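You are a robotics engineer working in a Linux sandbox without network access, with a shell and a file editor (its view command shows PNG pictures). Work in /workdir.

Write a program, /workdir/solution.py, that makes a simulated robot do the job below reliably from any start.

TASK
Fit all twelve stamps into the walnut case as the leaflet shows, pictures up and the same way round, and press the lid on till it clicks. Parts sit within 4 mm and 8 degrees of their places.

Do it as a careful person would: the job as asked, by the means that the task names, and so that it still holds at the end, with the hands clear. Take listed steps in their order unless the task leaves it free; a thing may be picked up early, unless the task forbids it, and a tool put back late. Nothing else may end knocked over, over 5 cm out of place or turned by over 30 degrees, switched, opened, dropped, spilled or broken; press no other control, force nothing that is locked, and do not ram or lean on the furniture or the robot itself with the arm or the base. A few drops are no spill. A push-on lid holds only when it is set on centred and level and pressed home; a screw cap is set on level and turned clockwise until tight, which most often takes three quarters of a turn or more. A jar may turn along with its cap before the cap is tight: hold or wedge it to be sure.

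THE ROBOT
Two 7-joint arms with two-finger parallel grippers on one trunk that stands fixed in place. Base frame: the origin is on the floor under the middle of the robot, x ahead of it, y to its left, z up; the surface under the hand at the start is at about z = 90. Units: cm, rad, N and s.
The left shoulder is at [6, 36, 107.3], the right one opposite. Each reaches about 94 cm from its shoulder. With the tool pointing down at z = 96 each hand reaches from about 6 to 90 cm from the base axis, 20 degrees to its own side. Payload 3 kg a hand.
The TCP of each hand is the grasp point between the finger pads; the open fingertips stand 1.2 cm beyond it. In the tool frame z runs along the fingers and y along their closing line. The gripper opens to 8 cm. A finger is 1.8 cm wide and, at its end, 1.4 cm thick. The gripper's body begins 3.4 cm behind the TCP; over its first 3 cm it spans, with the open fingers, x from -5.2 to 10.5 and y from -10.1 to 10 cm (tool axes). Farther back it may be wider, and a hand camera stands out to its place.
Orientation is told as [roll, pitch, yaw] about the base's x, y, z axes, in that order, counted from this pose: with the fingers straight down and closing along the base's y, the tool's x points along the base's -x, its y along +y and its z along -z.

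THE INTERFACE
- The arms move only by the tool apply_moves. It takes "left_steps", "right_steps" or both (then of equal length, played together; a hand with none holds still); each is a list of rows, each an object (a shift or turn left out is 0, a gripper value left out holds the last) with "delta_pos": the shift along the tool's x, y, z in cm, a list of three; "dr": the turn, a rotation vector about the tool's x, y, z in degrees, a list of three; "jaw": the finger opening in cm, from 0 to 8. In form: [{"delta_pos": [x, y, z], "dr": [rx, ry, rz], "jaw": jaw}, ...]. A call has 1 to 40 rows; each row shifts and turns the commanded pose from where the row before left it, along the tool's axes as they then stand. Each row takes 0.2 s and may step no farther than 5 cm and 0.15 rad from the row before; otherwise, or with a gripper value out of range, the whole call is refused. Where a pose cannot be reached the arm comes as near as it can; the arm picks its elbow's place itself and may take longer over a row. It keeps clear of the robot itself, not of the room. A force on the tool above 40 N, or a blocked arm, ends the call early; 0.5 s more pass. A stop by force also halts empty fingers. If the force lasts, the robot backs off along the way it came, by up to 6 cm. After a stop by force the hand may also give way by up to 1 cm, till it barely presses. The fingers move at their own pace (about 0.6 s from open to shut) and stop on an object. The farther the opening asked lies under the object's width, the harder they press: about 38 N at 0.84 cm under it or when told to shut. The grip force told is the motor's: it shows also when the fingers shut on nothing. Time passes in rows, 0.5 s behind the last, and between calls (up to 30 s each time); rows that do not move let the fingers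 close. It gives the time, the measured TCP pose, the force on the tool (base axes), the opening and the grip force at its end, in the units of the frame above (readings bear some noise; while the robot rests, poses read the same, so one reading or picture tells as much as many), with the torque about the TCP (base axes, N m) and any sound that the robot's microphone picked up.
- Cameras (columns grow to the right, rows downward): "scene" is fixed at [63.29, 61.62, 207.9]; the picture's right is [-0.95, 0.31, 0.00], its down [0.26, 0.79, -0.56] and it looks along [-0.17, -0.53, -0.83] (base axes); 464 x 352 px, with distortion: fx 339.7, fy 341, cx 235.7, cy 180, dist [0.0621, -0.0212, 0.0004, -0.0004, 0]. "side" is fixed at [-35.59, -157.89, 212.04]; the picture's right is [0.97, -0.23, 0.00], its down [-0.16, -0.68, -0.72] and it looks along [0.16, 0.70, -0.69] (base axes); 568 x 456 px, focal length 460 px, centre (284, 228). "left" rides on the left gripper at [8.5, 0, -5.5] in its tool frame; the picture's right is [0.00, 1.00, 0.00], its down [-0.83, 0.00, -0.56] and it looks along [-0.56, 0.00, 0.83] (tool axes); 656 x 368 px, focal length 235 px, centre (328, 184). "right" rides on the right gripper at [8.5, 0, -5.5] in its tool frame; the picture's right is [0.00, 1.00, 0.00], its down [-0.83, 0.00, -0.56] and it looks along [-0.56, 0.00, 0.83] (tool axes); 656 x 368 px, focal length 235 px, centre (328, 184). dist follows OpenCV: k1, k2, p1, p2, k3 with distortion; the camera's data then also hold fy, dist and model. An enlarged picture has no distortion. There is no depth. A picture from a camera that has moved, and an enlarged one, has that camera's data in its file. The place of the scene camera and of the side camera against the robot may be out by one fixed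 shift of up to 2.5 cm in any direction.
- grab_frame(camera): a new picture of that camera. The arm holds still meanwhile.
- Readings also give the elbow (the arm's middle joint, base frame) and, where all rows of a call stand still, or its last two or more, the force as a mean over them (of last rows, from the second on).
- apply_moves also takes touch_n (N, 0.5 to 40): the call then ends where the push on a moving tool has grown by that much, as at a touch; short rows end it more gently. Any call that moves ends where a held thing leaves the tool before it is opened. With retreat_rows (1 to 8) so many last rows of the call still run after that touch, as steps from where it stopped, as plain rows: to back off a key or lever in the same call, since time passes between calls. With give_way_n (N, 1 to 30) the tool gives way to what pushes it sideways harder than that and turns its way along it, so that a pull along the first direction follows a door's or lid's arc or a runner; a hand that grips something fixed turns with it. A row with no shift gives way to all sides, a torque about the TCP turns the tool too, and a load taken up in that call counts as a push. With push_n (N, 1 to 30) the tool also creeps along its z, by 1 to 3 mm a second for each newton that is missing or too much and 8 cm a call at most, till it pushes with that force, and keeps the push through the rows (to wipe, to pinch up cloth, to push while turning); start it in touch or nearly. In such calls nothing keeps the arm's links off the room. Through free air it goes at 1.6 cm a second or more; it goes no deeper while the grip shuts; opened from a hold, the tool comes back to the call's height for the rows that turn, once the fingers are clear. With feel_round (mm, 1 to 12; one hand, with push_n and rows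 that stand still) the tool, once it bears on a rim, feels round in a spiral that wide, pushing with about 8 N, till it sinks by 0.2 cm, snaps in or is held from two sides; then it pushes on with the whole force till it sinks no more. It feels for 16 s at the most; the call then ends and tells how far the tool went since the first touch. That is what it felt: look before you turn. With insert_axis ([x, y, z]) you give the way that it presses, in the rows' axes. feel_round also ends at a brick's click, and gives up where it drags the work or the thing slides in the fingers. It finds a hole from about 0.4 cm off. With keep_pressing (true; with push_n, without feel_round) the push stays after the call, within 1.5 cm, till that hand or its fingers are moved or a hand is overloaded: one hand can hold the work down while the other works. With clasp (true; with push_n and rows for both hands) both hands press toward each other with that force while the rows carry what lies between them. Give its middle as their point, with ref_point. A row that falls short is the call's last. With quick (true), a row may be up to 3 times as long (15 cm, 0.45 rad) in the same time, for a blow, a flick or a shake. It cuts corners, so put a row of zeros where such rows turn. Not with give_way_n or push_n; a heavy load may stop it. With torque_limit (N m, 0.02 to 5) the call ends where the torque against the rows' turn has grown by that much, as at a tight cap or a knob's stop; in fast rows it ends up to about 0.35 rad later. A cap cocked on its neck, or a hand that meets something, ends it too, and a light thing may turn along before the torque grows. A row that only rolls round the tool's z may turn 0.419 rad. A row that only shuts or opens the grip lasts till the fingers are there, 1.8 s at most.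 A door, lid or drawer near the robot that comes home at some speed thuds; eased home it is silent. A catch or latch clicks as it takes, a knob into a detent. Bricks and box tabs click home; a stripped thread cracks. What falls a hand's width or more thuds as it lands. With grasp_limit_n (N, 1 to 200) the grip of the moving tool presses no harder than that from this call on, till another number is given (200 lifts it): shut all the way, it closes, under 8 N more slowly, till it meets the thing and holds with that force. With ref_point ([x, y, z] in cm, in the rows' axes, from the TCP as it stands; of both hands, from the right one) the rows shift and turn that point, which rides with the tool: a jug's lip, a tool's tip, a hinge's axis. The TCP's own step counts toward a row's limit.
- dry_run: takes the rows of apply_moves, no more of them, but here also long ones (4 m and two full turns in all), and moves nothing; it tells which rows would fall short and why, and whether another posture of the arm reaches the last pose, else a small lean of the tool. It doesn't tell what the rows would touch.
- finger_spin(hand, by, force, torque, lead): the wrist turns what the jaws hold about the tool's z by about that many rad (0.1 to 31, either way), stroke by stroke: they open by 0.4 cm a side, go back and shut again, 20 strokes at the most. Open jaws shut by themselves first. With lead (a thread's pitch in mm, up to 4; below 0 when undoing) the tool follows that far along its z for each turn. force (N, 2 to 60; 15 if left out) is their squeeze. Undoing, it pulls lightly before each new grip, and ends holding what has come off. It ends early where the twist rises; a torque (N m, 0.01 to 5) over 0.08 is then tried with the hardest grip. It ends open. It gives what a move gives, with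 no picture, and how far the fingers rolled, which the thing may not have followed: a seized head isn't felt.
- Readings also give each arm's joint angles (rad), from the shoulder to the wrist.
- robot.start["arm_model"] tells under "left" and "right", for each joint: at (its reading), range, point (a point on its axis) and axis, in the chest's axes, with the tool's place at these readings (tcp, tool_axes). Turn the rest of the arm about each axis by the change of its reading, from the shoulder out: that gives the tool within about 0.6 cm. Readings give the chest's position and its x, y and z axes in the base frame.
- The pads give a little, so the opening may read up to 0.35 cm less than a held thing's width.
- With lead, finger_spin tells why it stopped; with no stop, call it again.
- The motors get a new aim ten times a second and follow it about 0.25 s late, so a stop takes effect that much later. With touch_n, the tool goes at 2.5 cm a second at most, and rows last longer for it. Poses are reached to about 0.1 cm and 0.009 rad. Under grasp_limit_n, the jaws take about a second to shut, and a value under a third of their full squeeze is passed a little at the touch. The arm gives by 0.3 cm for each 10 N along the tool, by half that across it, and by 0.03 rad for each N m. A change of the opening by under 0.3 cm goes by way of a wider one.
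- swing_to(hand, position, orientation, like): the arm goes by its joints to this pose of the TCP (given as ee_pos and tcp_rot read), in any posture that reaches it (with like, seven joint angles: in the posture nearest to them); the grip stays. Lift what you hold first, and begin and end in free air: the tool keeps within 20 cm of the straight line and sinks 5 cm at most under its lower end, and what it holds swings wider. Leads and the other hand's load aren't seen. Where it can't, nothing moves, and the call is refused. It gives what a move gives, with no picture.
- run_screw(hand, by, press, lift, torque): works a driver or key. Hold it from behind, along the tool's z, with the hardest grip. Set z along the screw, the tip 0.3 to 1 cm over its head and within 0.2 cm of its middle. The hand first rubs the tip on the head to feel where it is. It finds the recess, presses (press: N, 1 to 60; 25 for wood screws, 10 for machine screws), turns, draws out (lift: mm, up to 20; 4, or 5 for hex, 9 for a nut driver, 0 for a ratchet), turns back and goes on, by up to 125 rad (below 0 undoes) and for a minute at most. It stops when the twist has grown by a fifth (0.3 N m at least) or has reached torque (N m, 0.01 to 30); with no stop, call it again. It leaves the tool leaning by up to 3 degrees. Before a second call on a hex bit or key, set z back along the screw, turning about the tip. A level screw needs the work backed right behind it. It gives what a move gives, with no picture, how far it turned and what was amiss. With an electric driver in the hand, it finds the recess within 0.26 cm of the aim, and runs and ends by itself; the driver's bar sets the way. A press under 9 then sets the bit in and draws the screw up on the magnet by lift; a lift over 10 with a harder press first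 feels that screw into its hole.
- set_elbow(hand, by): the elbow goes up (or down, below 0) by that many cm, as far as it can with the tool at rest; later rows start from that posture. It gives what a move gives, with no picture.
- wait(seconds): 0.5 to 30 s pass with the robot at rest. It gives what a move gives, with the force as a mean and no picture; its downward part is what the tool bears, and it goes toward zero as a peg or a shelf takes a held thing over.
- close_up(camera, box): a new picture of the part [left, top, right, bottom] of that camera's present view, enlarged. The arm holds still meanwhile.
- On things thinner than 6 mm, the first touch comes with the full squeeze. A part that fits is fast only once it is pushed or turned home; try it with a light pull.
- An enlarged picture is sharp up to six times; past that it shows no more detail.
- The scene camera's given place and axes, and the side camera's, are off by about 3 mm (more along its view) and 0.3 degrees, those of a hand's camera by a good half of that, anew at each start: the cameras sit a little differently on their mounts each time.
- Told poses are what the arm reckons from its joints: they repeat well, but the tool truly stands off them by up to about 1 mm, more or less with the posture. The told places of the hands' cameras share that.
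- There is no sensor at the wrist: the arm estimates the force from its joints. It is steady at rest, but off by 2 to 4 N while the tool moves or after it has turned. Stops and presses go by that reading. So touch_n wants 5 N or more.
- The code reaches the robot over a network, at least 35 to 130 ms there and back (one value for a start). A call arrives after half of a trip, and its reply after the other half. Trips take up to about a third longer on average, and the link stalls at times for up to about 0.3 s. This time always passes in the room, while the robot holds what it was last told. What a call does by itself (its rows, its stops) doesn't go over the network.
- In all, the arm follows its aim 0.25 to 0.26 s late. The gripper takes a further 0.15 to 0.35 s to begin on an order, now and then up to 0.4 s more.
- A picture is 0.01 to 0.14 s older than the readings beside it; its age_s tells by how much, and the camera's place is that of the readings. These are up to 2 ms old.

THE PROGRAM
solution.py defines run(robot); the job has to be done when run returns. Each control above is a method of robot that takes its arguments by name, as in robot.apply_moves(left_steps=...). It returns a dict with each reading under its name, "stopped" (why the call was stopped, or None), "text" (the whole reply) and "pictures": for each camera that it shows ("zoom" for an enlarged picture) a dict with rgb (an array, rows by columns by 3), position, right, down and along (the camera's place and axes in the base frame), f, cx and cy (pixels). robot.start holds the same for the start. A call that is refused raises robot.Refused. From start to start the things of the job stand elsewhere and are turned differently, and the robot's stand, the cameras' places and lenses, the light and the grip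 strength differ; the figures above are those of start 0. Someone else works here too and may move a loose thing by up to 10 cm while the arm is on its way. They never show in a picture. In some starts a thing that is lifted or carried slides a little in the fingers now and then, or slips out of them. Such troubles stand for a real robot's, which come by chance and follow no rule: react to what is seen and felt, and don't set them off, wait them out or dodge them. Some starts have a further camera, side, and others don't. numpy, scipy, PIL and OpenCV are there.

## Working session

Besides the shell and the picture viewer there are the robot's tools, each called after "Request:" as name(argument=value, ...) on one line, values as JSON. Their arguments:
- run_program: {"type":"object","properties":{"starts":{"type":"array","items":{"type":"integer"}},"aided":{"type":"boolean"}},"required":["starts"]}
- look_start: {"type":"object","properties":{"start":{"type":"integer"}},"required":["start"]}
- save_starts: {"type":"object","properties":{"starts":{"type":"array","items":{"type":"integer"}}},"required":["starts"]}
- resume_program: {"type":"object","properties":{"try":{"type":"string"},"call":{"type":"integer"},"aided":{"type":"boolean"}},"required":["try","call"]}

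Start 0 reads:
t: 0.0
left_ee_pos: [50.27, 20.71, 119.28]
left_tcp_rot: [0.0, 0.0, 0.0]
left_contact_force: [0.0, 0.0, 0.0]
left_moment: [0.0, 0.0, 0.0]
left_grip_width: 8.0
left_grip_force: 0.0
left_joint angles: [0.148, -0.297, 0.161, 2.073, 0.047, 1.363, 0.291]
left_elbow: [4.31, 34.89, 139.89]
right_ee_pos: [61.5, -25.88, 120.49]
right_tcp_rot: [0.002, 0.0, 0.0]
right_contact_force: [0.0, 0.0, 0.0]
right_moment: [0.0, 0.0, 0.0]
right_grip_width: 8.0
right_grip_force: 0.1
right_joint angles: [0.098, 0.005, 0.084, 1.717, 0.0, 1.419, 0.182]
right_elbow: [14.31, -34.5, 138.9]
chest position: [0.01, 0.01, 107.32]
chest axes: [[1.0, 0.0, 0.0], [0.0, 1.0, 0.0], [0.0, 0.0, 1.0]]
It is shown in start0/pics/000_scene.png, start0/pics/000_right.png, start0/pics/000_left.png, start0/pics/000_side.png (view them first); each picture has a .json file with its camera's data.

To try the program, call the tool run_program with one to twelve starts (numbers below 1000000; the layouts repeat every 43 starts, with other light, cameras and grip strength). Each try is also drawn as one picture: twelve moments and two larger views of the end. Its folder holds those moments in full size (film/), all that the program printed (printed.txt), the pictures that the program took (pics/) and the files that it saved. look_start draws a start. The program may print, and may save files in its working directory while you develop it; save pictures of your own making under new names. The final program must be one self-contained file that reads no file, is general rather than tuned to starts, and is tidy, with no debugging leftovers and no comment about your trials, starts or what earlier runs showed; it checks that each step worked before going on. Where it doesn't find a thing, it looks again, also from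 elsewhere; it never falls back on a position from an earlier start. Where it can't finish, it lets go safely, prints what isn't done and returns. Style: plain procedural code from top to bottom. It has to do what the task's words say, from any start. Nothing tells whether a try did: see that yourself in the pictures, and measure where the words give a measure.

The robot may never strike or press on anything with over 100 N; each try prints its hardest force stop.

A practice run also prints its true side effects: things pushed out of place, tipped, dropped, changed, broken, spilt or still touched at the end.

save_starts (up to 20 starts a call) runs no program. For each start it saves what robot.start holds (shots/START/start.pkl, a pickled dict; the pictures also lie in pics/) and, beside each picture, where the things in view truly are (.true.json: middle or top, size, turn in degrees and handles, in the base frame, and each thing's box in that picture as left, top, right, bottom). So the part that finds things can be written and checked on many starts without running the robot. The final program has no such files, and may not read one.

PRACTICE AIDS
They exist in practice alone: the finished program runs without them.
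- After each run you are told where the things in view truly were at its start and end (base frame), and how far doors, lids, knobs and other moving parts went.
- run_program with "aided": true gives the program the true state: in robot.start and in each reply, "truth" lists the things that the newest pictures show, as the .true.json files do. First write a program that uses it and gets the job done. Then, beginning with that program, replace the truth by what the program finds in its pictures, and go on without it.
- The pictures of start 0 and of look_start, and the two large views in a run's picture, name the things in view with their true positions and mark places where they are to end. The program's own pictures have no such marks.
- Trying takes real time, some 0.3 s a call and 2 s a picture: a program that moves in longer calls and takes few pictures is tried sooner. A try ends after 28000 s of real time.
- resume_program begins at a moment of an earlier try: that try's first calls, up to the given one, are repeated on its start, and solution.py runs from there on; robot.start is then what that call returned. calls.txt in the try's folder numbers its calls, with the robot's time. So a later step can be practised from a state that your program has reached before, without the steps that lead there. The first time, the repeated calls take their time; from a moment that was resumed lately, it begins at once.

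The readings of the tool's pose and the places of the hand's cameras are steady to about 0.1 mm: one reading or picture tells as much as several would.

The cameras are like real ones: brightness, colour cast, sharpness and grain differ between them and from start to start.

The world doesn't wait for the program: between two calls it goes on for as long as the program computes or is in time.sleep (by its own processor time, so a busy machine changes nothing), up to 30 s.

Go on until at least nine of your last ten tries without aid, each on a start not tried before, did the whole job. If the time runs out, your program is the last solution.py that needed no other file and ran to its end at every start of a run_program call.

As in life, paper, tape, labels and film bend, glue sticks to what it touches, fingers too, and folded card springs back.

```bash
cd /workdir; ls -laR . | head -60; cat start0/pics/*.json; nproc; python3 -V
```

```text
.:
total 16
drwxr-xr-x  4 agent agent 4096 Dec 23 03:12 .
drwxr-xr-x 22 root  root  4096 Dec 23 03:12 ..
drwxr-xr-x  2 agent agent 4096 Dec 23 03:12 pics
drwxr-xr-x  3 agent agent 4096 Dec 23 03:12 start0

./pics:
total 8
drwxr-xr-x 2 agent agent 4096 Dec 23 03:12 .
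drwxr-xr-x 4 agent agent 4096 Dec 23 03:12 ..

./start0:
total 12
drwxr-xr-x 3 agent agent 4096 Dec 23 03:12 .
drwxr-xr-x 4 agent agent 4096 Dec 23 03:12 ..
drwxr-xr-x 2 agent agent 4096 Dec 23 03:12 pics

./start0/pics:
total 1496
drwxr-xr-x 2 agent agent   4096 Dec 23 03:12 .
drwxr-xr-x 3 agent agent   4096 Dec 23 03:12 ..
-rw-r--r-- 1 agent agent    190 Jan  1  1970 000_left.json
-rw-r--r-- 1 agent agent 361825 Jan  1  1970 000_left.png
-rw-r--r-- 1 agent agent    192 Jan  1  1970 000_right.json
-rw-r--r-- 1 agent agent 389036 Jan  1  1970 000_right.png
-rw-r--r-- 1 agent agent    274 Jan  1  1970 000_scene.json
-rw-r--r-- 1 agent agent 294687 Jan  1  1970 000_scene.png
-rw-r--r-- 1 agent agent    199 Jan  1  1970 000_side.json
-rw-r--r-- 1 agent agent 454755 Jan  1  1970 000_side.png
{"position": [41.79, 20.71, 124.69], "right": [-0.0003, 1.0, 0.0], "down": [0.8277, 0.0001, 0.5611], "along": [0.5611, 0.0002, -0.8277], "f": 234.8, "cx": 328.0, "cy": 184.0, "age_s": 0.105}{"position": [52.91, -25.99, 125.9], "right": [-0.0001, 1.0, 0.0003], "down": [0.8278, -0.0001, 0.561], "along": [0.561, 0.0003, -0.8278], "f": 234.8, "cx": 328.0, "cy": 184.0, "age_s": 0.119}{"position": [63.29, 61.62, 207.9], "right": [-0.9495, 0.3137, 0.0], "down": [0.2608, 0.7894, -0.5558], "along": [-0.1743, -0.5277, -0.8313], "f": 339.7, "cx": 235.7, "cy": 180.0, "fy": 341.0, "dist": [0.0621, -0.0212, 0.0004, -0.0004, 0], "model": "radial", "age_s": 0.107}{"position": [-35.59, -157.89, 212.04], "right": [0.9742, -0.2258, 0.0], "down": [-0.1568, -0.6767, -0.7194], "along": [0.1624, 0.7008, -0.6946], "f": 459.6, "cx": 284.0, "cy": 228.0, "age_s": 0.131}2
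Python 3.13.15
```

View /workdir/start0/pics/000_scene.png

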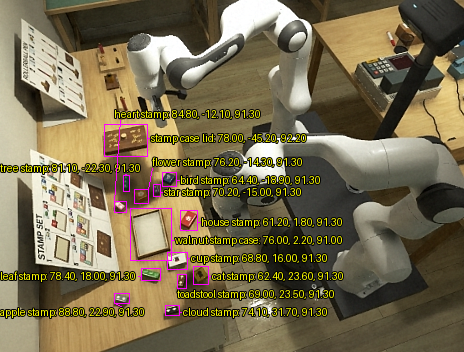

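View /workdir/start0/pics/000_right.png

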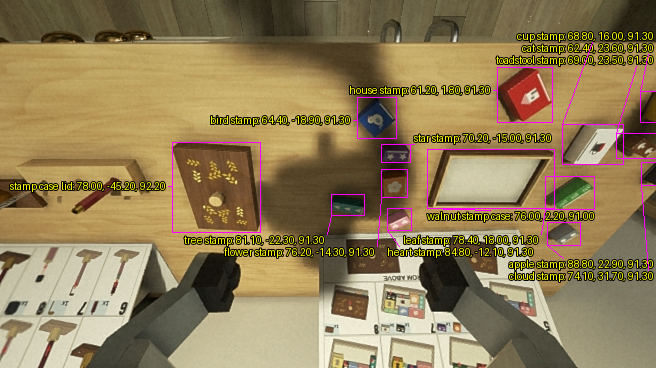

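View /workdir/start0/pics/000_left.png

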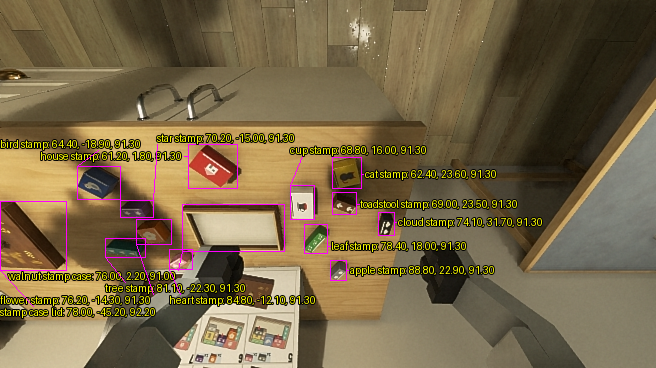

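View /workdir/start0/pics/000_side.png

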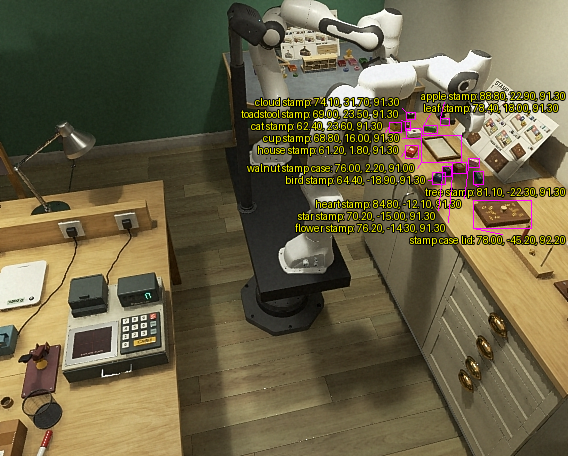

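Request:
save_starts(starts=[0,1,2,3,4,5,6,7,8,9,10,11,12,13,14,15,16,17,18,19])

```text
shots/0: start.pkl, pics/000_scene.true.json, pics/000_right.true.json, pics/000_left.true.json, pics/000_side.true.json
shots/1: start.pkl, pics/000_scene.true.json, pics/000_right.true.json, pics/000_left.true.json, pics/000_side.true.json
shots/2: start.pkl, pics/000_scene.true.json, pics/000_right.true.json, pics/000_left.true.json, pics/000_side.true.json
shots/3: start.pkl, pics/000_scene.true.json, pics/000_right.true.json, pics/000_left.true.json, pics/000_side.true.json
shots/4: start.pkl, pics/000_scene.true.json, pics/000_right.true.json, pics/000_left.true.json, pics/000_side.true.json
shots/5: start.pkl, pics/000_scene.true.json, pics/000_right.true.json, pics/000_left.true.json, pics/000_side.true.json
shots/6: start.pkl, pics/000_scene.true.json, pics/000_right.true.json, pics/000_left.true.json, pics/000_side.true.json
shots/7: start.pkl, pics/000_scene.true.json, pics/000_right.true.json, pics/000_left.true.json, pics/000_side.true.json
shots/8: start.pkl, pics/000_scene.true.json, pics/000_right.true.json, pics/000_left.true.json, pics/000_side.true.json
shots/9: start.pkl, pics/000_scene.true.json, pics/000_right.true.json, pics/000_left.true.json, pics/000_side.true.json
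shots/10: start.pkl, pics/000_scene.true.json, pics/000_right.true.json, pics/000_left.true.json, pics/000_side.true.json
shots/11: start.pkl, pics/000_scene.true.json, pics/000_right.true.json, pics/000_left.true.json, pics/000_side.true.json
shots/12: start.pkl, pics/000_scene.true.json, pics/000_right.true.json, pics/000_left.true.json, pics/000_side.true.json
shots/13: start.pkl, pics/000_scene.true.json, pics/000_right.true.json, pics/000_left.true.json, pics/000_side.true.json
shots/14: start.pkl, pics/000_scene.true.json, pics/000_right.true.json, pics/000_left.true.json, pics/000_side.true.json
shots/15: start.pkl, pics/000_scene.true.json, pics/000_right.true.json, pics/000_left.true.json, pics/000_side.true.json
shots/16: start.pkl, pics/000_scene.true.json, pics/000_right.true.json, pics/000_left.true.json, pics/000_side.true.json
shots/17: start.pkl, pics/000_scene.true.json, pics/000_right.true.json, pics/000_left.true.json, pics/000_side.true.json
shots/18: start.pkl, pics/000_scene.true.json, pics/000_right.true.json, pics/000_left.true.json, pics/000_side.true.json
shots/19: start.pkl, pics/000_scene.true.json, pics/000_right.true.json, pics/000_left.true.json, pics/000_side.true.json
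```

```bash
cd /workdir; ls -R shots/0; cat shots/0/pics/000_scene.true.json; echo; python3 -c "
import pickle
s=pickle.load(open('shots/0/start.pkl','rb'))
for k,v in s.items():
    if k=='pictures':
        for c,p in v.items(): print(c,{a:(b if a!='rgb' else b.shape) for a,b in p.items()})
    else: print(k,':',v)
"; pip list 2>/dev/null; free -g
```

```text
shots/0:
pics
start.pkl

shots/0/pics:
000_left.json
000_left.png
000_left.true.json
000_right.json
000_right.png
000_right.true.json
000_scene.json
000_scene.png
000_scene.true.json
000_side.json
000_side.png
000_side.true.json
{"time_s": 0.0, "things": [{"name": "walnut stamp case", "centre": [76.0, 2.2, 91.0], "size": [17.6, 11.6, 2.0], "yaw": -91.0, "tilt": 0, "foot_top_z": [90.0, 92.0], "box": [130, 208, 171, 260]}, {"name": "house stamp", "centre": [61.2, 1.8, 91.3], "size": [5.9, 3.9, 2.6], "yaw": -136.0, "tilt": 0, "foot_top_z": [90.0, 92.6], "box": [180, 210, 197, 230]}, {"name": "bird stamp", "centre": [64.4, -18.9, 91.3], "size": [3.9, 3.9, 2.6], "yaw": -135.0, "tilt": 0, "foot_top_z": [90.0, 92.6], "box": [162, 172, 176, 186]}, {"name": "leaf stamp", "centre": [78.4, 18.0, 91.3], "size": [5.9, 1.9, 2.6], "yaw": 146.0, "tilt": 0, "foot_top_z": [90.0, 92.6], "box": [141, 268, 160, 280]}, {"name": "toadstool stamp", "centre": [69.0, 23.5, 91.3], "size": [1.9, 3.9, 2.6], "yaw": 155.0, "tilt": 0, "foot_top_z": [90.0, 92.6], "box": [177, 274, 186, 288]}, {"name": "cat stamp", "centre": [62.4, 23.6, 91.3], "size": [3.9, 3.9, 2.6], "yaw": 15.0, "tilt": 0, "foot_top_z": [90.0, 92.6], "box": [193, 266, 208, 284]}, {"name": "tree stamp", "centre": [81.1, -22.3, 91.3], "size": [1.9, 5.9, 2.6], "yaw": 168.0, "tilt": 0, "foot_top_z": [90.0, 92.6], "box": [123, 175, 129, 191]}, {"name": "heart stamp", "centre": [84.8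, -12.1, 91.3], "size": [3.9, 1.9, 2.6], "yaw": -55.0, "tilt": 0, "foot_top_z": [90.0, 92.6], "box": [114, 201, 126, 212]}, {"name": "star stamp", "centre": [70.2, -15.0, 91.3], "size": [3.9, 1.9, 2.6], "yaw": -91.0, "tilt": 0, "foot_top_z": [90.0, 92.6], "box": [153, 184, 160, 196]}, {"name": "flower stamp", "centre": [76.2, -14.3, 91.3], "size": [3.9, 3.9, 2.6], "yaw": -170.0, "tilt": 0, "foot_top_z": [90.0, 92.6], "box": [134, 189, 148, 203]}, {"name": "cup stamp", "centre": [68.8, 16.0, 91.3], "size": [5.9, 3.9, 2.6], "yaw": -1.0, "tilt": 0, "foot_top_z": [90.0, 92.6], "box": [167, 252, 187, 269]}, {"name": "apple stamp", "centre": [88.8, 22.9, 91.3], "size": [3.9, 1.9, 2.6], "yaw": 148.0, "tilt": 0, "foot_top_z": [90.0, 92.6], "box": [114, 293, 129, 303]}, {"name": "cloud stamp", "centre": [74.1, 31.7, 91.3], "size": [3.9, 1.9, 2.6], "yaw": -5.0, "tilt": 0, "foot_top_z": [90.0, 92.6], "box": [165, 305, 179, 315]}, {"name": "stamp case lid", "centre": [78.0, -45.2, 92.2], "size": [17.6, 11.6, 4.4], "yaw": 176.0, "tilt": 0, "foot_top_z": [90.0, 94.3], "box": [104, 124, 147, 156]}]}
stopped : None
text : t: 0.0
left_ee_pos: [50.27, 20.71, 119.28]
left_tcp_rot: [0.0, 0.0, 0.0]
left_contact_force: [0.0, 0.0, 0.0]
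left_moment: [0.0, 0.0, 0.0]
left_grip_width: 8.0
left_grip_force: 0.0
left_joint angles: [0.148, -0.297, 0.161, 2.073, 0.047, 1.363, 0.291]
left_elbow: [4.31, 34.89, 139.89]
right_ee_pos: [61.5, -25.88, 120.49]
right_tcp_rot: [0.002, 0.0, 0.0]
right_contact_force: [0.0, 0.0, 0.0]
right_moment: [0.0, 0.0, 0.0]
right_grip_width: 8.0
right_grip_force: 0.1
right_joint angles: [0.098, 0.005, 0.084, 1.717, 0.0, 1.419, 0.182]
right_elbow: [14.31, -34.5, 138.9]
chest position: [0.01, 0.01, 107.32]
chest axes: [[1.0, 0.0, 0.0], [0.0, 1.0, 0.0], [0.0, 0.0, 1.0]]
t : 0.0
left_ee_pos : [50.27, 20.71, 119.28]
left_tcp_rot : [0.0, 0.0, 0.0]
left_contact_force : [0.0, 0.0, 0.0]
left_moment : [0.0, 0.0, 0.0]
left_grip_width : 8.0
left_grip_force : 0.0
left_joint angles : [0.148, -0.297, 0.161, 2.073, 0.047, 1.363, 0.291]
left_elbow : [4.31, 34.89, 139.89]
right_ee_pos : [61.5, -25.88, 120.49]
right_tcp_rot : [0.002, 0.0, 0.0]
right_contact_force : [0.0, 0.0, 0.0]
right_moment : [0.0, 0.0, 0.0]
right_grip_width : 8.0
right_grip_force : 0.1
right_joint angles : [0.098, 0.005, 0.084, 1.717, 0.0, 1.419, 0.182]
right_elbow : [14.31, -34.5, 138.9]
chest position : [0.01, 0.01, 107.32]
chest axes : [[1.0, 0.0, 0.0], [0.0, 1.0, 0.0], [0.0, 0.0, 1.0]]
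scene {'position': array([ 63.29,  61.62, 207.9 ]), 'right': array([-0.9495,  0.3137,  0.    ]), 'down': array([ 0.2608,  0.7894, -0.5558]), 'along': array([-0.1743, -0.5277, -0.8313]), 'f': 339.7, 'cx': 235.7, 'cy': 180.0, 'fy': 341.0, 'dist': array([ 0.0621, -0.0212,  0.0004, -0.0004,  0.    ]), 'model': 'radial', 'age_s': 0.107, 'rgb': (352, 464, 3)}
right {'position': array([ 52.91, -25.99, 125.9 ]), 'right': array([-1.e-04,  1.e+00,  3.e-04]), 'down': array([ 8.278e-01, -1.000e-04,  5.610e-01]), 'along': array([ 5.610e-01,  3.000e-04, -8.278e-01]), 'f': 234.8, 'cx': 328.0, 'cy': 184.0, 'age_s': 0.119, 'rgb': (368, 656, 3)}
left {'position': array([ 41.79,  20.71, 124.69]), 'right': array([-3.e-04,  1.e+00,  0.e+00]), 'down': array([8.277e-01, 1.000e-04, 5.611e-01]), 'along': array([ 5.611e-01,  2.000e-04, -8.277e-01]), 'f': 234.8, 'cx': 328.0, 'cy': 184.0, 'age_s': 0.105, 'rgb': (368, 656, 3)}
side {'position': array([ -35.59, -157.89,  212.04]), 'right': array([ 0.9742, -0.2258,  0.    ]), 'down': array([-0.1568, -0.6767, -0.7194]), 'along': array([ 0.1624,  0.7008, -0.6946]), 'f': 459.6, 'cx': 284.0, 'cy': 228.0, 'age_s': 0.131, 'rgb': (456, 568, 3)}
arm_model : {'left': {'at': [0.14853, -0.2974, 0.1604, 2.07363, 0.0473, 1.3624, 0.29182], 'range': [[-2.86234, 2.86234], [-1.72788, 1.72788], [-2.86234, 2.86234], [0.10472, 3.03687], [-2.86234, 2.86234], [-0.57596, 3.12414], [-3.64774, 2.07694]], 'point': [[6.0, 36.0, 0.0], [6.0, 36.0, 0.0], [-3.16, 37.37, 30.21], [4.35, 34.91, 32.6], [41.84, 23.22, 32.7], [41.84, 23.22, 32.7], [50.27, 20.7, 21.99]], 'axis': [[0.0, 0.0, -1.0], [0.1481, 0.989, 0.0], [0.2898, -0.0434, -0.9561], [0.2972, 0.9537, 0.0468], [-0.9368, 0.2818, 0.2074], [0.2881, 0.9576, 0.0005], [0.0003, -0.0006, 1.0]], 'slides': [False, False, False, False, False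, False, False], 'tcp': [50.26, 20.7, 11.99], 'tool_axes': [[-1.0, 0.0005, 0.0003], [0.0005, 1.0, 0.0006], [-0.0003, 0.0006, -1.0]]}, 'right': {'at': [0.09721, 0.00524, 0.08308, 1.7174, 0.00052, 1.41913, 0.18064], 'range': [[-2.86234, 2.86234], [-1.72788, 1.72788], [-2.86234, 2.86234], [0.10472, 3.03687], [-2.86234, 2.86234], [-0.57596, 3.12414], [-3.64774, 2.07694]], 'point': [[6.0, -36.0, 0.0], [6.0, -36.0, 0.0], [6.17, -35.98, 31.6], [14.28, -34.51, 31.56], [52.85, -27.48, 33.9], [52.85, -27.48, 33.9], [61.51, -25.89, 23.2]], 'axis': [[0.0, 0.0, 1.0], [-0.0971, 0.9953, 0.0], [0.0052, 0.0005, 1.0], [-0.1792, 0.9838, 0.0004], [0.9725, 0.1772, -0.1513], [-0.1792, 0.9838, 0.0009], [-0.0004, 0.0009, -1.0]], 'slides': [False, False, False, False, False, False, False], 'tcp': [61.5, -25.88, 13.2], 'tool_axes': [[-1.0, 0.0006, 0.0004], [0.0006, 1.0, 0.0009], [-0.0004, 0.0009, -1.0]]}}
               total        used        free      shared  buff/cache   available
Mem:               3           0           3           0           0           3
Swap:              0           0           0
```

Request:
save_starts(starts=[20,21,22,23,24,25,26,27,28,29,30])

```text
shots/20: start.pkl, pics/000_scene.true.json, pics/000_right.true.json, pics/000_left.true.json, pics/000_side.true.json
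shots/21: start.pkl, pics/000_scene.true.json, pics/000_right.true.json, pics/000_left.true.json, pics/000_side.true.json
shots/22: start.pkl, pics/000_scene.true.json, pics/000_right.true.json, pics/000_left.true.json, pics/000_side.true.json
shots/23: start.pkl, pics/000_scene.true.json, pics/000_right.true.json, pics/000_left.true.json, pics/000_side.true.json
shots/24: start.pkl, pics/000_scene.true.json, pics/000_right.true.json, pics/000_left.true.json, pics/000_side.true.json
shots/25: start.pkl, pics/000_scene.true.json, pics/000_right.true.json, pics/000_left.true.json, pics/000_side.true.json
shots/26: start.pkl, pics/000_scene.true.json, pics/000_right.true.json, pics/000_left.true.json, pics/000_side.true.json
shots/27: start.pkl, pics/000_scene.true.json, pics/000_right.true.json, pics/000_left.true.json, pics/000_side.true.json
shots/28: start.pkl, pics/000_scene.true.json, pics/000_right.true.json, pics/000_left.true.json, pics/000_side.true.json
shots/29: start.pkl, pics/000_scene.true.json, pics/000_right.true.json, pics/000_left.true.json, pics/000_side.true.json
shots/30: start.pkl, pics/000_scene.true.json, pics/000_right.true.json, pics/000_left.true.json, pics/000_side.true.json
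```

```bash
cd /workdir; cat > summ.py <<'E'
import json,pickle,glob,os,numpy as np
for s in sorted(int(x) for x in os.listdir('shots')):
    th={}
    for f in glob.glob(f'shots/{s}/pics/*.true.json'):
        for t in json.load(open(f))['things']: th[t['name']]=t
    st=pickle.load(open(f'shots/{s}/start.pkl','rb'))
    print('==',s,list(st['pictures']),st['left_ee_pos'],st['right_ee_pos'],st['chest position'])
    for n,t in th.items():
        if 'case' in n or 'stamp' not in n: print('   ',n,t['centre'],t['size'],t['yaw'],t['tilt'])
    print('   ',' '.join(f"{n.split()[0]}:{t['size'][0]}x{t['size'][1]}x{t['size'][2]}"+(f"T{t['tilt']}" if t['tilt'] else '') for n,t in th.items() if 'case' not in n))
    c=np.array([t['centre'] for n,t in th.items() if 'case' not in n]); print('   ',c.min(0),c.max(0))
E
python3 summ.py; python3 -c "
import cv2,scipy,numpy,PIL; print(cv2.__version__,scipy.__version__,numpy.__version__,PIL.__version__)"; python3 -c "import matplotlib"; python3 -c "import sklearn"; python3 -c "import torch"; which gcc
```

```text
== 0 ['scene', 'right', 'left', 'side'] [50.27, 20.71, 119.28] [61.5, -25.88, 120.49] [0.01, 0.01, 107.32]
    walnut stamp case [76.0, 2.2, 91.0] [17.6, 11.6, 2.0] -91.0 0
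    stamp case lid [78.0, -45.2, 92.2] [17.6, 11.6, 4.4] 176.0 0
    house:5.9x3.9x2.6 bird:3.9x3.9x2.6 leaf:5.9x1.9x2.6 toadstool:1.9x3.9x2.6 cat:3.9x3.9x2.6 tree:1.9x5.9x2.6 heart:3.9x1.9x2.6 star:3.9x1.9x2.6 flower:3.9x3.9x2.6 cup:5.9x3.9x2.6 apple:3.9x1.9x2.6 cloud:3.9x1.9x2.6
    [ 61.2 -22.3  91.3] [88.8 31.7 91.3]
== 1 ['scene', 'right', 'left', 'side'] [54.71, 22.31, 120.81] [54.38, -23.55, 114.01] [-0.0, -0.0, 107.31]
    walnut stamp case [76.0, 8.7, 91.0] [17.6, 11.6, 2.0] -77.0 0
    stamp case lid [82.5, -36.6, 92.2] [17.6, 11.6, 4.4] -63.0 0
    pen barrel [75.0, -52.0, 95.5] [1.4, 1.6, 9.8] -90.0 0
    trim ring [75.0, -58.0, 94.0] [1.8, 1.8, 0.4] -90.0 0
    house:5.9x3.9x2.6 bird:3.9x3.9x2.6 leaf:5.9x1.9x2.6 toadstool:1.9x3.9x2.6 cat:3.9x3.9x2.6 tree:1.9x5.9x2.6 heart:3.9x1.9x2.6 star:3.9x1.9x2.6 flower:3.9x3.9x2.6 cup:5.9x3.9x2.6 apple:3.9x1.9x2.6 cloud:3.9x1.9x2.6 pen:1.4x1.6x9.8 trim:1.8x1.8x0.4
    [ 58.4 -58.   91.3] [95.7 42.5 95.5]
== 2 ['scene', 'right', 'left', 'side'] [49.89, 25.59, 120.04] [54.53, -21.0, 122.7] [0.0, -0.03, 107.3]
    walnut stamp case [74.1, -2.7, 91.0] [17.6, 11.6, 2.0] -92.0 0
    stamp case lid [68.2, -42.0, 92.2] [17.6, 11.6, 4.4] -58.0 0
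    house:5.9x3.9x2.6 bird:3.9x3.9x2.6 leaf:5.9x1.9x2.6 toadstool:1.9x3.9x2.6 cat:3.9x3.9x2.6 tree:1.9x5.9x2.6 heart:3.9x1.9x2.6 star:3.9x1.9x2.6 flower:3.9x3.9x2.6 cup:5.9x3.9x2.6 apple:3.9x1.9x2.6 cloud:3.9x1.9x2.6
    [ 59.6 -24.3  91.3] [83.5 24.1 91.3]
== 3 ['scene', 'right', 'left', 'side'] [49.17, 25.1, 117.78] [58.91, -19.89, 117.82] [-0.02, 0.01, 107.28]
    walnut stamp case [76.5, 3.8, 91.0] [17.6, 11.6, 2.0] -99.0 0
    stamp case lid [93.8, -29.5, 92.2] [17.6, 11.6, 4.4] 8.0 0
    house:5.9x3.9x2.6 bird:3.9x3.9x2.6 leaf:5.9x1.9x2.6 toadstool:1.9x3.9x2.6 cat:3.9x3.9x2.6 tree:1.9x5.9x2.6 heart:3.9x1.9x2.6 star:3.9x1.9x2.6 flower:3.9x3.9x2.6 cup:5.9x3.9x2.6 apple:3.9x1.9x2.6 cloud:3.9x1.9x2.6
    [ 59.2 -22.9  91.3] [86.  36.2 91.3]
== 4 ['scene', 'right', 'left', 'side'] [59.69, 19.53, 123.8] [50.18, -24.4, 124.08] [-0.01, -0.02, 107.31]
    walnut stamp case [77.0, -5.8, 91.0] [17.6, 11.6, 2.0] -81.0 0
    stamp case lid [67.2, -47.8, 92.2] [17.6, 11.6, 4.4] 114.0 0
    house:5.9x3.9x2.6 bird:3.9x3.9x2.6 leaf:5.9x1.9x2.6 toadstool:1.9x3.9x2.6 cat:3.9x3.9x2.6 tree:1.9x5.9x2.6 heart:3.9x1.9x2.6 star:3.9x1.9x2.6 flower:3.9x3.9x2.6 cup:5.9x3.9x2.6 apple:3.9x1.9x2.6 cloud:3.9x1.9x2.6
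    [ 60.4 -32.9  91.3] [92.4 23.6 91.3]
== 5 ['scene', 'right', 'left', 'side'] [57.53, 35.08, 115.74] [55.35, -12.71, 117.36] [-0.0, -0.01, 107.29]
    walnut stamp case [75.6, 1.4, 91.0] [17.6, 11.6, 2.0] -88.0 0
    stamp case lid [72.7, -45.4, 92.2] [17.6, 11.6, 4.4] 108.0 0
    house:5.9x3.9x2.6 bird:3.9x3.9x2.6 leaf:5.9x1.9x2.6 toadstool:1.9x3.9x2.6 cat:3.9x3.9x2.6 tree:1.9x5.9x2.6 heart:3.9x1.9x2.6 star:3.9x1.9x2.6 flower:3.9x3.9x2.6 cup:5.9x3.9x2.6 apple:3.9x1.9x2.6 cloud:3.9x1.9x2.6
    [ 57.6 -31.3  91.3] [86.3 31.1 91.3]
== 6 ['scene', 'right', 'left', 'side'] [46.4, 38.62, 115.55] [58.52, -13.2, 124.12] [-0.0, 0.01, 107.3]
    walnut stamp case [75.3, 15.5, 91.0] [17.6, 11.6, 2.0] -87.0 0
    stamp case lid [75.3, -25.7, 92.2] [17.6, 11.6, 4.4] -126.0 0
    house:5.9x3.9x2.6 bird:3.9x3.9x2.6 leaf:5.9x1.9x2.6 toadstool:1.9x3.9x2.6 cat:3.9x3.9x2.6 tree:1.9x5.9x2.6 heart:3.9x1.9x2.6 star:3.9x1.9x2.6 flower:3.9x3.9x2.6 cup:5.9x3.9x2.6 apple:3.9x1.9x2.6 cloud:3.9x1.9x2.6
    [ 57.  -23.1  91.3] [93.5 44.7 91.3]
== 7 ['scene', 'right', 'left', 'side'] [49.05, 41.21, 123.54] [55.37, -10.05, 122.63] [-0.0, 0.0, 107.31]
    walnut stamp case [79.9, 11.4, 91.0] [17.6, 11.6, 2.0] -91.0 0
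    stamp case lid [94.3, -28.0, 92.2] [17.6, 11.6, 4.4] -172.0 0
    house:5.9x3.9x2.6 bird:3.9x3.9x2.6 leaf:5.9x1.9x2.6 toadstool:1.9x3.9x2.6 cat:3.9x3.9x2.6 tree:1.9x5.9x2.6 heart:3.9x1.9x2.6 star:3.9x1.9x2.6 flower:3.9x3.9x2.6 cup:5.9x3.9x2.6 apple:3.9x1.9x2.6 cloud:3.9x1.9x2.6
    [ 60.4 -19.3  91.3] [89.4 41.6 91.3]
== 8 ['scene', 'right', 'left', 'side'] [58.54, 20.54, 119.51] [52.08, -29.02, 119.41] [-0.0, 0.0, 107.32]
    walnut stamp case [75.9, -2.4, 91.0] [17.6, 11.6, 2.0] -91.0 0
    stamp case lid [71.4, -50.4, 92.2] [17.6, 11.6, 4.4] 49.0 0
    house:5.9x3.9x2.6 bird:3.9x3.9x2.6 leaf:5.9x1.9x2.6 toadstool:1.9x3.9x2.6 cat:3.9x3.9x2.6 tree:1.9x5.9x2.6 heart:3.9x1.9x2.6 star:3.9x1.9x2.6 flower:3.9x3.9x2.6 cup:5.9x3.9x2.6 apple:3.9x1.9x2.6 cloud:3.9x1.9x2.6
    [ 60.2 -34.1  91.3] [83.4 22.9 91.3]
== 9 ['scene', 'right', 'left', 'side'] [52.21, 24.39, 121.85] [58.93, -32.81, 122.74] [0.0, -0.0, 107.29]
    walnut stamp case [76.9, -7.4, 91.0] [17.6, 11.6, 2.0] -79.0 0
    stamp case lid [84.2, -47.8, 92.2] [17.6, 11.6, 4.4] -91.0 0
    house:5.9x3.9x2.6 bird:3.9x3.9x2.6 leaf:5.9x1.9x2.6 toadstool:1.9x3.9x2.6 cat:3.9x3.9x2.6 tree:1.9x5.9x2.6 heart:3.9x1.9x2.6 star:3.9x1.9x2.6 flower:3.9x3.9x2.6 cup:5.9x3.9x2.6 apple:3.9x1.9x2.6 cloud:3.9x1.9x2.6
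    [ 61.2 -49.3  91.3] [93.2 24.8 91.3]
== 10 ['scene', 'right', 'left', 'side'] [59.04, 36.26, 119.08] [56.59, -21.07, 116.45] [-0.0, -0.02, 107.29]
    walnut stamp case [75.6, 10.1, 91.0] [17.6, 11.6, 2.0] -85.0 0
    stamp case lid [74.4, -32.3, 92.2] [17.6, 11.6, 4.4] -97.0 0
    pen barrel [75.0, -52.0, 95.5] [1.4, 1.6, 9.8] -90.0 0
    house:5.9x3.9x2.6 bird:3.9x3.9x2.6 leaf:5.9x1.9x2.6 toadstool:1.9x3.9x2.6 cat:3.9x3.9x2.6 tree:1.9x5.9x2.6 heart:3.9x1.9x2.6 star:3.9x1.9x2.6 flower:3.9x3.9x2.6 cup:5.9x3.9x2.6 apple:3.9x1.9x2.6 cloud:3.9x1.9x2.6 pen:1.4x1.6x9.8
    [ 59.1 -52.   91.3] [80.8 38.8 95.5]
== 11 ['scene', 'right', 'left', 'side'] [63.51, 25.08, 120.74] [54.6, -28.41, 122.99] [0.0, 0.01, 107.28]
    walnut stamp case [75.7, 5.6, 91.0] [17.6, 11.6, 2.0] -176.0 0
    stamp case lid [64.7, -40.8, 92.2] [17.6, 11.6, 4.4] 85.0 0
    house:5.9x3.9x2.6 bird:3.9x3.9x2.6 leaf:5.9x1.9x2.6 toadstool:1.9x3.9x2.6 cat:3.9x3.9x2.6 tree:1.9x5.9x2.6 heart:3.9x1.9x2.6 star:3.9x1.9x2.6 flower:3.9x3.9x2.6 cup:5.9x3.9x2.6 apple:3.9x1.9x2.6 cloud:3.9x1.9x2.6
    [ 59.6 -34.2  91.3] [85.  29.5 91.3]
== 12 ['scene', 'right', 'left', 'side'] [64.97, 23.42, 119.08] [56.15, -24.08, 120.57] [-0.01, -0.01, 107.3]
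    walnut stamp case [75.5, 5.0, 91.0] [17.6, 11.6, 2.0] 80.0 0
    stamp case lid [72.6, -38.2, 92.2] [17.6, 11.6, 4.4] -55.0 0
    leaflet [100.9, 8.7, 103.3] [42.0, 19.3, 26.5] -96.0 0
    house:5.9x3.9x2.6 bird:3.9x3.9x2.6 leaf:5.9x1.9x2.6 toadstool:1.9x3.9x2.6 cat:3.9x3.9x2.6 tree:1.9x5.9x2.6 heart:3.9x1.9x2.6 star:3.9x1.9x2.6 flower:3.9x3.9x2.6 cup:5.9x3.9x2.6 apple:3.9x1.9x2.6 cloud:3.9x1.9x2.6 leaflet:42.0x19.3x26.5
    [ 57.5 -22.1  91.3] [100.9  36.2 103.3]
== 13 ['scene', 'right', 'left', 'side'] [61.0, 25.38, 120.08] [48.32, -23.04, 115.7] [-0.01, -0.01, 107.3]
    walnut stamp case [66.5, 1.1, 91.0] [17.6, 11.6, 2.0] -9.0 0
    stamp case lid [87.8, -36.4, 92.2] [17.6, 11.6, 4.4] -144.0 0
    house:5.9x3.9x2.6 bird:3.9x3.9x2.6 leaf:5.9x1.9x2.6 toadstool:1.9x3.9x2.6 cat:3.9x3.9x2.6 tree:1.9x5.9x2.6 heart:3.9x1.9x2.6 star:3.9x1.9x2.6 flower:3.9x3.9x2.6 cup:5.9x3.9x2.6 apple:3.9x1.9x2.6 cloud:3.9x1.9x2.6
    [ 59.5 -44.2  91.3] [81.9 29.3 91.3]
== 14 ['scene', 'right', 'left', 'side'] [51.09, 29.8, 124.44] [54.3, -7.77, 117.79] [-0.01, -0.01, 107.31]
    walnut stamp case [76.7, 11.3, 91.0] [17.6, 11.6, 2.0] -93.0 0
    stamp case lid [84.2, -30.2, 92.2] [17.6, 11.6, 4.4] 110.0 0
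    house:5.9x3.9x2.6 bird:3.9x3.9x2.6 leaf:5.9x1.9x2.6 toadstool:1.9x3.9x2.6 cat:3.9x3.9x2.6 tree:1.9x5.9x2.6 heart:3.9x1.9x2.6 star:3.9x1.9x2.6 flower:3.9x3.9x2.6 cup:5.9x3.9x2.6 apple:3.9x1.9x2.6 cloud:3.9x1.9x2.6
    [ 59.6 -27.   91.3] [92.2 41.  91.3]
== 15 ['scene', 'right', 'left', 'side'] [49.01, 28.24, 120.25] [58.12, -22.56, 120.15] [-0.0, 0.01, 107.29]
    walnut stamp case [77.4, 6.3, 91.0] [17.6, 11.6, 2.0] -107.0 0
    stamp case lid [69.5, -30.5, 92.2] [17.6, 11.6, 4.4] 0.0 0
    house:5.9x3.9x2.6 bird:3.9x3.9x2.6 leaf:5.9x1.9x2.6 toadstool:1.9x3.9x2.6 cat:3.9x3.9x2.6 tree:1.9x5.9x2.6 heart:3.9x1.9x2.6 star:3.9x1.9x2.6 flower:3.9x3.9x2.6 cup:5.9x3.9x2.6 apple:3.9x1.9x2.6 cloud:3.9x1.9x2.6
    [ 58.3 -41.7  91.3] [92.4 32.9 91.3]
== 16 ['scene', 'right', 'left', 'side'] [55.91, 22.1, 120.87] [57.51, -30.48, 116.31] [0.02, -0.0, 107.3]
    walnut stamp case [75.4, 5.0, 91.0] [17.6, 11.6, 2.0] -89.0 0
    stamp case lid [67.4, -35.6, 92.2] [17.6, 11.6, 4.4] -14.0 0
    pen barrel [75.0, -62.0, 95.5] [1.4, 1.6, 9.8] -90.0 0
    house:5.9x3.9x2.6 bird:3.9x3.9x2.6 leaf:5.9x1.9x2.6 toadstool:1.9x3.9x2.6 cat:3.9x3.9x2.6 tree:1.9x5.9x2.6 heart:3.9x1.9x2.6 star:3.9x1.9x2.6 flower:3.9x3.9x2.6 cup:5.9x3.9x2.6 apple:3.9x1.9x2.6 cloud:3.9x1.9x2.6 pen:1.4x1.6x9.8
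    [ 58.6 -62.   91.3] [90.9 27.3 95.5]
== 17 ['scene', 'right', 'left', 'side'] [47.75, 23.16, 115.69] [63.5, -24.42, 115.8] [0.01, -0.02, 107.3]
    walnut stamp case [76.8, -5.0, 91.0] [17.6, 11.6, 2.0] -85.0 0
    stamp case lid [86.7, -41.6, 92.2] [17.6, 11.6, 4.4] -162.0 0
    leaflet [98.6, -2.4, 103.3] [42.0, 19.3, 26.5] -81.0 0
    house:5.9x3.9x2.6 bird:3.9x3.9x2.6 leaf:5.9x1.9x2.6 toadstool:1.9x3.9x2.6 cat:3.9x3.9x2.6 tree:1.9x5.9x2.6 heart:3.9x1.9x2.6 star:3.9x1.9x2.6 flower:3.9x3.9x2.6 cup:5.9x3.9x2.6 apple:3.9x1.9x2.6 cloud:3.9x1.9x2.6 leaflet:42.0x19.3x26.5
    [ 60.2 -29.2  91.3] [ 98.6  27.  103.3]
== 18 ['scene', 'right', 'left', 'side'] [56.37, 36.4, 117.19] [65.05, -7.86, 115.15] [-0.01, 0.01, 107.28]
    walnut stamp case [76.1, 11.0, 91.0] [17.6, 11.6, 2.0] 95.0 0
    stamp case lid [74.8, -37.1, 92.2] [17.6, 11.6, 4.4] 137.0 0
    leaflet [101.4, 7.4, 103.3] [42.0, 19.3, 26.5] -88.0 0
    house:5.9x3.9x2.6 bird:3.9x3.9x2.6 leaf:5.9x1.9x2.6 toadstool:1.9x3.9x2.6 cat:3.9x3.9x2.6 tree:1.9x5.9x2.6 heart:3.9x1.9x2.6 star:3.9x1.9x2.6 flower:3.9x3.9x2.6 cup:5.9x3.9x2.6 apple:3.9x1.9x2.6 cloud:3.9x1.9x2.6 leaflet:42.0x19.3x26.5
    [ 59.3 -14.6  91.3] [101.4  38.6 103.3]
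== 19 ['scene', 'right', 'left', 'side'] [60.42, 16.98, 115.67] [47.84, -26.03, 118.07] [-0.01, 0.0, 107.3]
    walnut stamp case [69.8, -6.9, 91.0] [17.6, 11.6, 2.0] 67.0 0
    stamp case lid [65.4, -49.5, 92.2] [17.6, 11.6, 4.4] -80.0 0
    house:5.9x3.9x2.6 bird:3.9x3.9x2.6 leaf:5.9x1.9x2.6 toadstool:1.9x3.9x2.6 cat:3.9x3.9x2.6 tree:1.9x5.9x2.6 heart:3.9x1.9x2.6 star:3.9x1.9x2.6 flower:3.9x3.9x2.6 cup:5.9x3.9x2.6 apple:3.9x1.9x2.6 cloud:3.9x1.9x2.6
    [ 58.  -37.   91.3] [94.7 26.9 91.3]
== 20 ['scene', 'right', 'left', 'side'] [66.45, 17.43, 120.38] [49.44, -18.51, 124.36] [-0.01, -0.01, 107.29]
    walnut stamp case [75.4, -3.0, 91.0] [17.6, 11.6, 2.0] -90.0 0
    stamp case lid [69.5, -42.1, 92.2] [17.6, 11.6, 4.4] 90.0 0
    house:5.9x3.9x2.6 bird:3.9x3.9x2.6 leaf:5.9x1.9x2.6 toadstool:1.9x3.9x2.6 cat:3.9x3.9x2.6 tree:1.9x5.9x2.6 heart:3.9x1.9x2.6 star:3.9x1.9x2.6 flower:3.9x3.9x2.6 cup:5.9x3.9x2.6 apple:3.9x1.9x2.6 cloud:3.9x1.9x2.6
    [ 60.5 -35.9  91.3] [88.3 24.3 91.3]
== 21 ['scene', 'right', 'left', 'side'] [50.67, 17.43, 117.47] [58.58, -32.09, 116.43] [0.0, -0.01, 107.3]
    walnut stamp case [75.9, -2.1, 91.0] [17.6, 11.6, 2.0] -80.0 0
    stamp case lid [74.9, -53.5, 92.2] [17.6, 11.6, 4.4] -14.0 0
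    pen barrel [75.0, -67.0, 95.5] [1.4, 1.6, 9.8] -90.0 0
    house:5.9x3.9x2.6 bird:3.9x3.9x2.6 leaf:5.9x1.9x2.6 toadstool:1.9x3.9x2.6 cat:3.9x3.9x2.6 tree:1.9x5.9x2.6 heart:3.9x1.9x2.6 star:3.9x1.9x2.6 flower:3.9x3.9x2.6 cup:5.9x3.9x2.6 apple:3.9x1.9x2.6 cloud:3.9x1.9x2.6 pen:1.4x1.6x9.8
    [ 61.1 -67.   91.3] [91.6 23.4 95.5]
== 22 ['scene', 'right', 'left', 'side'] [59.12, 19.42, 123.64] [53.55, -29.78, 124.5] [-0.0, -0.01, 107.31]
    walnut stamp case [78.6, -16.3, 91.0] [17.6, 11.6, 2.0] 97.0 0
    stamp case lid [71.3, -38.5, 92.2] [17.6, 11.6, 4.4] 180.0 0
    house:5.9x3.9x2.6 bird:3.9x3.9x2.6 leaf:5.9x1.9x2.6 toadstool:1.9x3.9x2.6 cat:3.9x3.9x2.6 tree:1.9x5.9x2.6 heart:3.9x1.9x2.6 star:3.9x1.9x2.6 flower:3.9x3.9x2.6 cup:5.9x3.9x2.6 apple:3.9x1.9x2.6 cloud:3.9x1.9x2.6
    [ 58.9 -35.9  91.3] [92.2 25.9 91.3]
== 23 ['scene', 'right', 'left', 'side'] [62.22, 18.07, 115.55] [59.36, -26.7, 118.7] [0.0, -0.01, 107.29]
    walnut stamp case [78.7, -2.2, 91.0] [17.6, 11.6, 2.0] -97.0 0
    stamp case lid [64.4, -52.7, 92.2] [17.6, 11.6, 4.4] -93.0 0
    house:5.9x3.9x2.6 bird:3.9x3.9x2.6 leaf:5.9x1.9x2.6 toadstool:1.9x3.9x2.6 cat:3.9x3.9x2.6 tree:1.9x5.9x2.6 heart:3.9x1.9x2.6 star:3.9x1.9x2.6 flower:3.9x3.9x2.6 cup:5.9x3.9x2.6 apple:3.9x1.9x2.6 cloud:3.9x1.9x2.6
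    [ 59.7 -37.9  91.3] [80.8 23.6 91.3]
== 24 ['scene', 'right', 'left', 'side'] [55.03, 11.24, 119.47] [56.0, -27.0, 115.57] [0.0, -0.01, 107.31]
    walnut stamp case [79.0, -4.0, 91.0] [17.6, 11.6, 2.0] -88.0 0
    stamp case lid [86.5, -44.0, 92.2] [17.6, 11.6, 4.4] 126.0 0
    house:5.9x3.9x2.6 bird:3.9x3.9x2.6 leaf:5.9x1.9x2.6 toadstool:1.9x3.9x2.6 cat:3.9x3.9x2.6 tree:1.9x5.9x2.6 heart:3.9x1.9x2.6 star:3.9x1.9x2.6 flower:3.9x3.9x2.6 cup:5.9x3.9x2.6 apple:3.9x1.9x2.6 cloud:3.9x1.9x2.6
    [ 58.9 -28.3  91.3] [82.9 19.9 91.3]
== 25 ['scene', 'right', 'left', 'side'] [54.59, 21.06, 114.68] [47.5, -28.03, 115.75] [0.0, -0.01, 107.31]
    walnut stamp case [78.3, -3.6, 91.0] [17.6, 11.6, 2.0] -90.0 0
    stamp case lid [76.8, -49.6, 92.2] [17.6, 11.6, 4.4] -53.0 0
    house:5.9x3.9x2.6 bird:3.9x3.9x2.6 leaf:5.9x1.9x2.6 toadstool:1.9x3.9x2.6 cat:3.9x3.9x2.6 tree:1.9x5.9x2.6 heart:3.9x1.9x2.6 star:3.9x1.9x2.6 flower:3.9x3.9x2.6 cup:5.9x3.9x2.6 apple:3.9x1.9x2.6 cloud:3.9x1.9x2.6
    [ 59.4 -30.3  91.3] [84.  24.9 91.3]
== 26 ['scene', 'right', 'left', 'side'] [51.64, 11.33, 113.89] [49.81, -34.21, 123.22] [-0.01, 0.01, 107.31]
    walnut stamp case [75.0, -20.1, 91.0] [17.6, 11.6, 2.0] -72.0 0
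    stamp case lid [70.2, -56.6, 92.2] [17.6, 11.6, 4.4] -174.0 0
    house:5.9x3.9x2.6 bird:3.9x3.9x2.6 leaf:5.9x1.9x2.6 toadstool:1.9x3.9x2.6 cat:3.9x3.9x2.6 tree:1.9x5.9x2.6 heart:3.9x1.9x2.6 star:3.9x1.9x2.6 flower:3.9x3.9x2.6 cup:5.9x3.9x2.6 apple:3.9x1.9x2.6 cloud:3.9x1.9x2.6
    [ 62.  -44.8  91.3] [92.7  8.1 91.3]
== 27 ['scene', 'right', 'left', 'side'] [51.55, 19.71, 118.28] [60.57, -31.08, 115.45] [0.01, -0.0, 107.31]
    walnut stamp case [74.3, -6.8, 91.0] [17.6, 11.6, 2.0] -74.0 0
    stamp case lid [72.2, -48.9, 92.2] [17.6, 11.6, 4.4] 73.0 0
    pen barrel [75.0, -67.0, 95.5] [1.4, 1.6, 9.8] -90.0 0
    house:5.9x3.9x2.6 bird:3.9x3.9x2.6 leaf:5.9x1.9x2.6 toadstool:1.9x3.9x2.6 cat:3.9x3.9x2.6 tree:1.9x5.9x2.6 heart:3.9x1.9x2.6 star:3.9x1.9x2.6 flower:3.9x3.9x2.6 cup:5.9x3.9x2.6 apple:3.9x1.9x2.6 cloud:3.9x1.9x2.6 pen:1.4x1.6x9.8
    [ 60.8 -67.   91.3] [87.  26.3 95.5]
== 28 ['scene', 'right', 'left', 'side'] [58.8, 11.39, 121.67] [50.46, -28.71, 116.64] [-0.01, 0.0, 107.3]
    walnut stamp case [71.8, -19.9, 91.0] [17.6, 11.6, 2.0] -90.0 0
    stamp case lid [63.3, -51.5, 92.2] [17.6, 11.6, 4.4] 96.0 0
    house:5.9x3.9x2.6 bird:3.9x3.9x2.6 leaf:5.9x1.9x2.6 toadstool:1.9x3.9x2.6 cat:3.9x3.9x2.6 tree:1.9x5.9x2.6 heart:3.9x1.9x2.6 star:3.9x1.9x2.6 flower:3.9x3.9x2.6 cup:5.9x3.9x2.6 apple:3.9x1.9x2.6 cloud:3.9x1.9x2.6
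    [ 54.2 -67.2  91.3] [83.3 11.8 91.3]
== 29 ['scene', 'right', 'left', 'side'] [56.07, 32.66, 114.44] [60.26, -23.9, 119.36] [-0.0, 0.01, 107.33]
    walnut stamp case [75.5, 3.5, 91.0] [17.6, 11.6, 2.0] -90.0 0
    stamp case lid [69.4, -40.2, 92.2] [17.6, 11.6, 4.4] -94.0 0
    pen barrel [75.0, -57.0, 95.5] [1.4, 1.6, 9.8] -90.0 0
    house:5.9x3.9x2.6 bird:3.9x3.9x2.6 leaf:5.9x1.9x2.6 toadstool:1.9x3.9x2.6 cat:3.9x3.9x2.6 tree:1.9x5.9x2.6 heart:3.9x1.9x2.6 star:3.9x1.9x2.6 flower:3.9x3.9x2.6 cup:5.9x3.9x2.6 apple:3.9x1.9x2.6 cloud:3.9x1.9x2.6 pen:1.4x1.6x9.8
    [ 59.8 -57.   91.3] [95.7 34.2 95.5]
== 30 ['scene', 'right', 'left', 'side'] [54.58, 27.41, 121.44] [46.96, -12.31, 124.23] [0.01, -0.01, 107.3]
    walnut stamp case [68.6, 9.1, 91.0] [17.6, 11.6, 2.0] 6.0 0
    stamp case lid [68.4, -40.5, 92.2] [17.6, 11.6, 4.4] 83.0 0
    house:5.9x3.9x2.6 bird:3.9x3.9x2.6 leaf:5.9x1.9x2.6 toadstool:1.9x3.9x2.6 cat:3.9x3.9x2.6 tree:1.9x5.9x2.6 heart:3.9x1.9x2.6 star:3.9x1.9x2.6 flower:3.9x3.9x2.6 cup:5.9x3.9x2.6 apple:3.9x1.9x2.6 cloud:3.9x1.9x2.6
    [ 57.9 -29.6  91.3] [84.7 32.6 91.3]
4.12.0 1.16.1 2.3.5 12.3.0Traceback (most recent call last):
  File "<string>", line 1, in <module>
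    import matplotlib
ModuleNotFoundError: No module named 'matplotlib'
Traceback (most recent call last):
  File "<string>", line 1, in <module>
    import sklearn
ModuleNotFoundError: No module named 'sklearn'
Traceback (most recent call last):
  File "<string>", line 1, in <module>
    import torch
ModuleNotFoundError: No module named 'torch'
which: no gcc in (/usr/local/sbin:/usr/local/bin:/usr/sbin:/usr/bin:/sbin:/bin)
```

```bash
cd /workdir; python3 -c "
from PIL import Image
W=Image.new('RGB',(464*4,352*3))
for i in range(12):
    im=Image.open(f'shots/{i}/pics/000_scene.png'); print(im.size); W.paste(im.resize((464,352)),(464*(i%4),352*(i//4)))
W.save('/tmp/m.png')
W=Image.new('RGB',(656*2,368*4))
for i in range(4):
  for j,c in enumerate(['right','left']):
    im=Image.open(f'shots/{i+1}/pics/000_{c}.png'); print(im.size); W.paste(im,(656*j,368*i))
W.save('/tmp/m2.png')
"
```

```text
(464, 352)
(464, 352)
(464, 352)
(464, 352)
(464, 352)
(464, 352)
(464, 352)
(464, 352)
(464, 352)
(464, 352)
(464, 352)
(464, 352)
(656, 368)
(656, 368)
(656, 368)
(656, 368)
(656, 368)
(656, 368)
(656, 368)
(656, 368)
```

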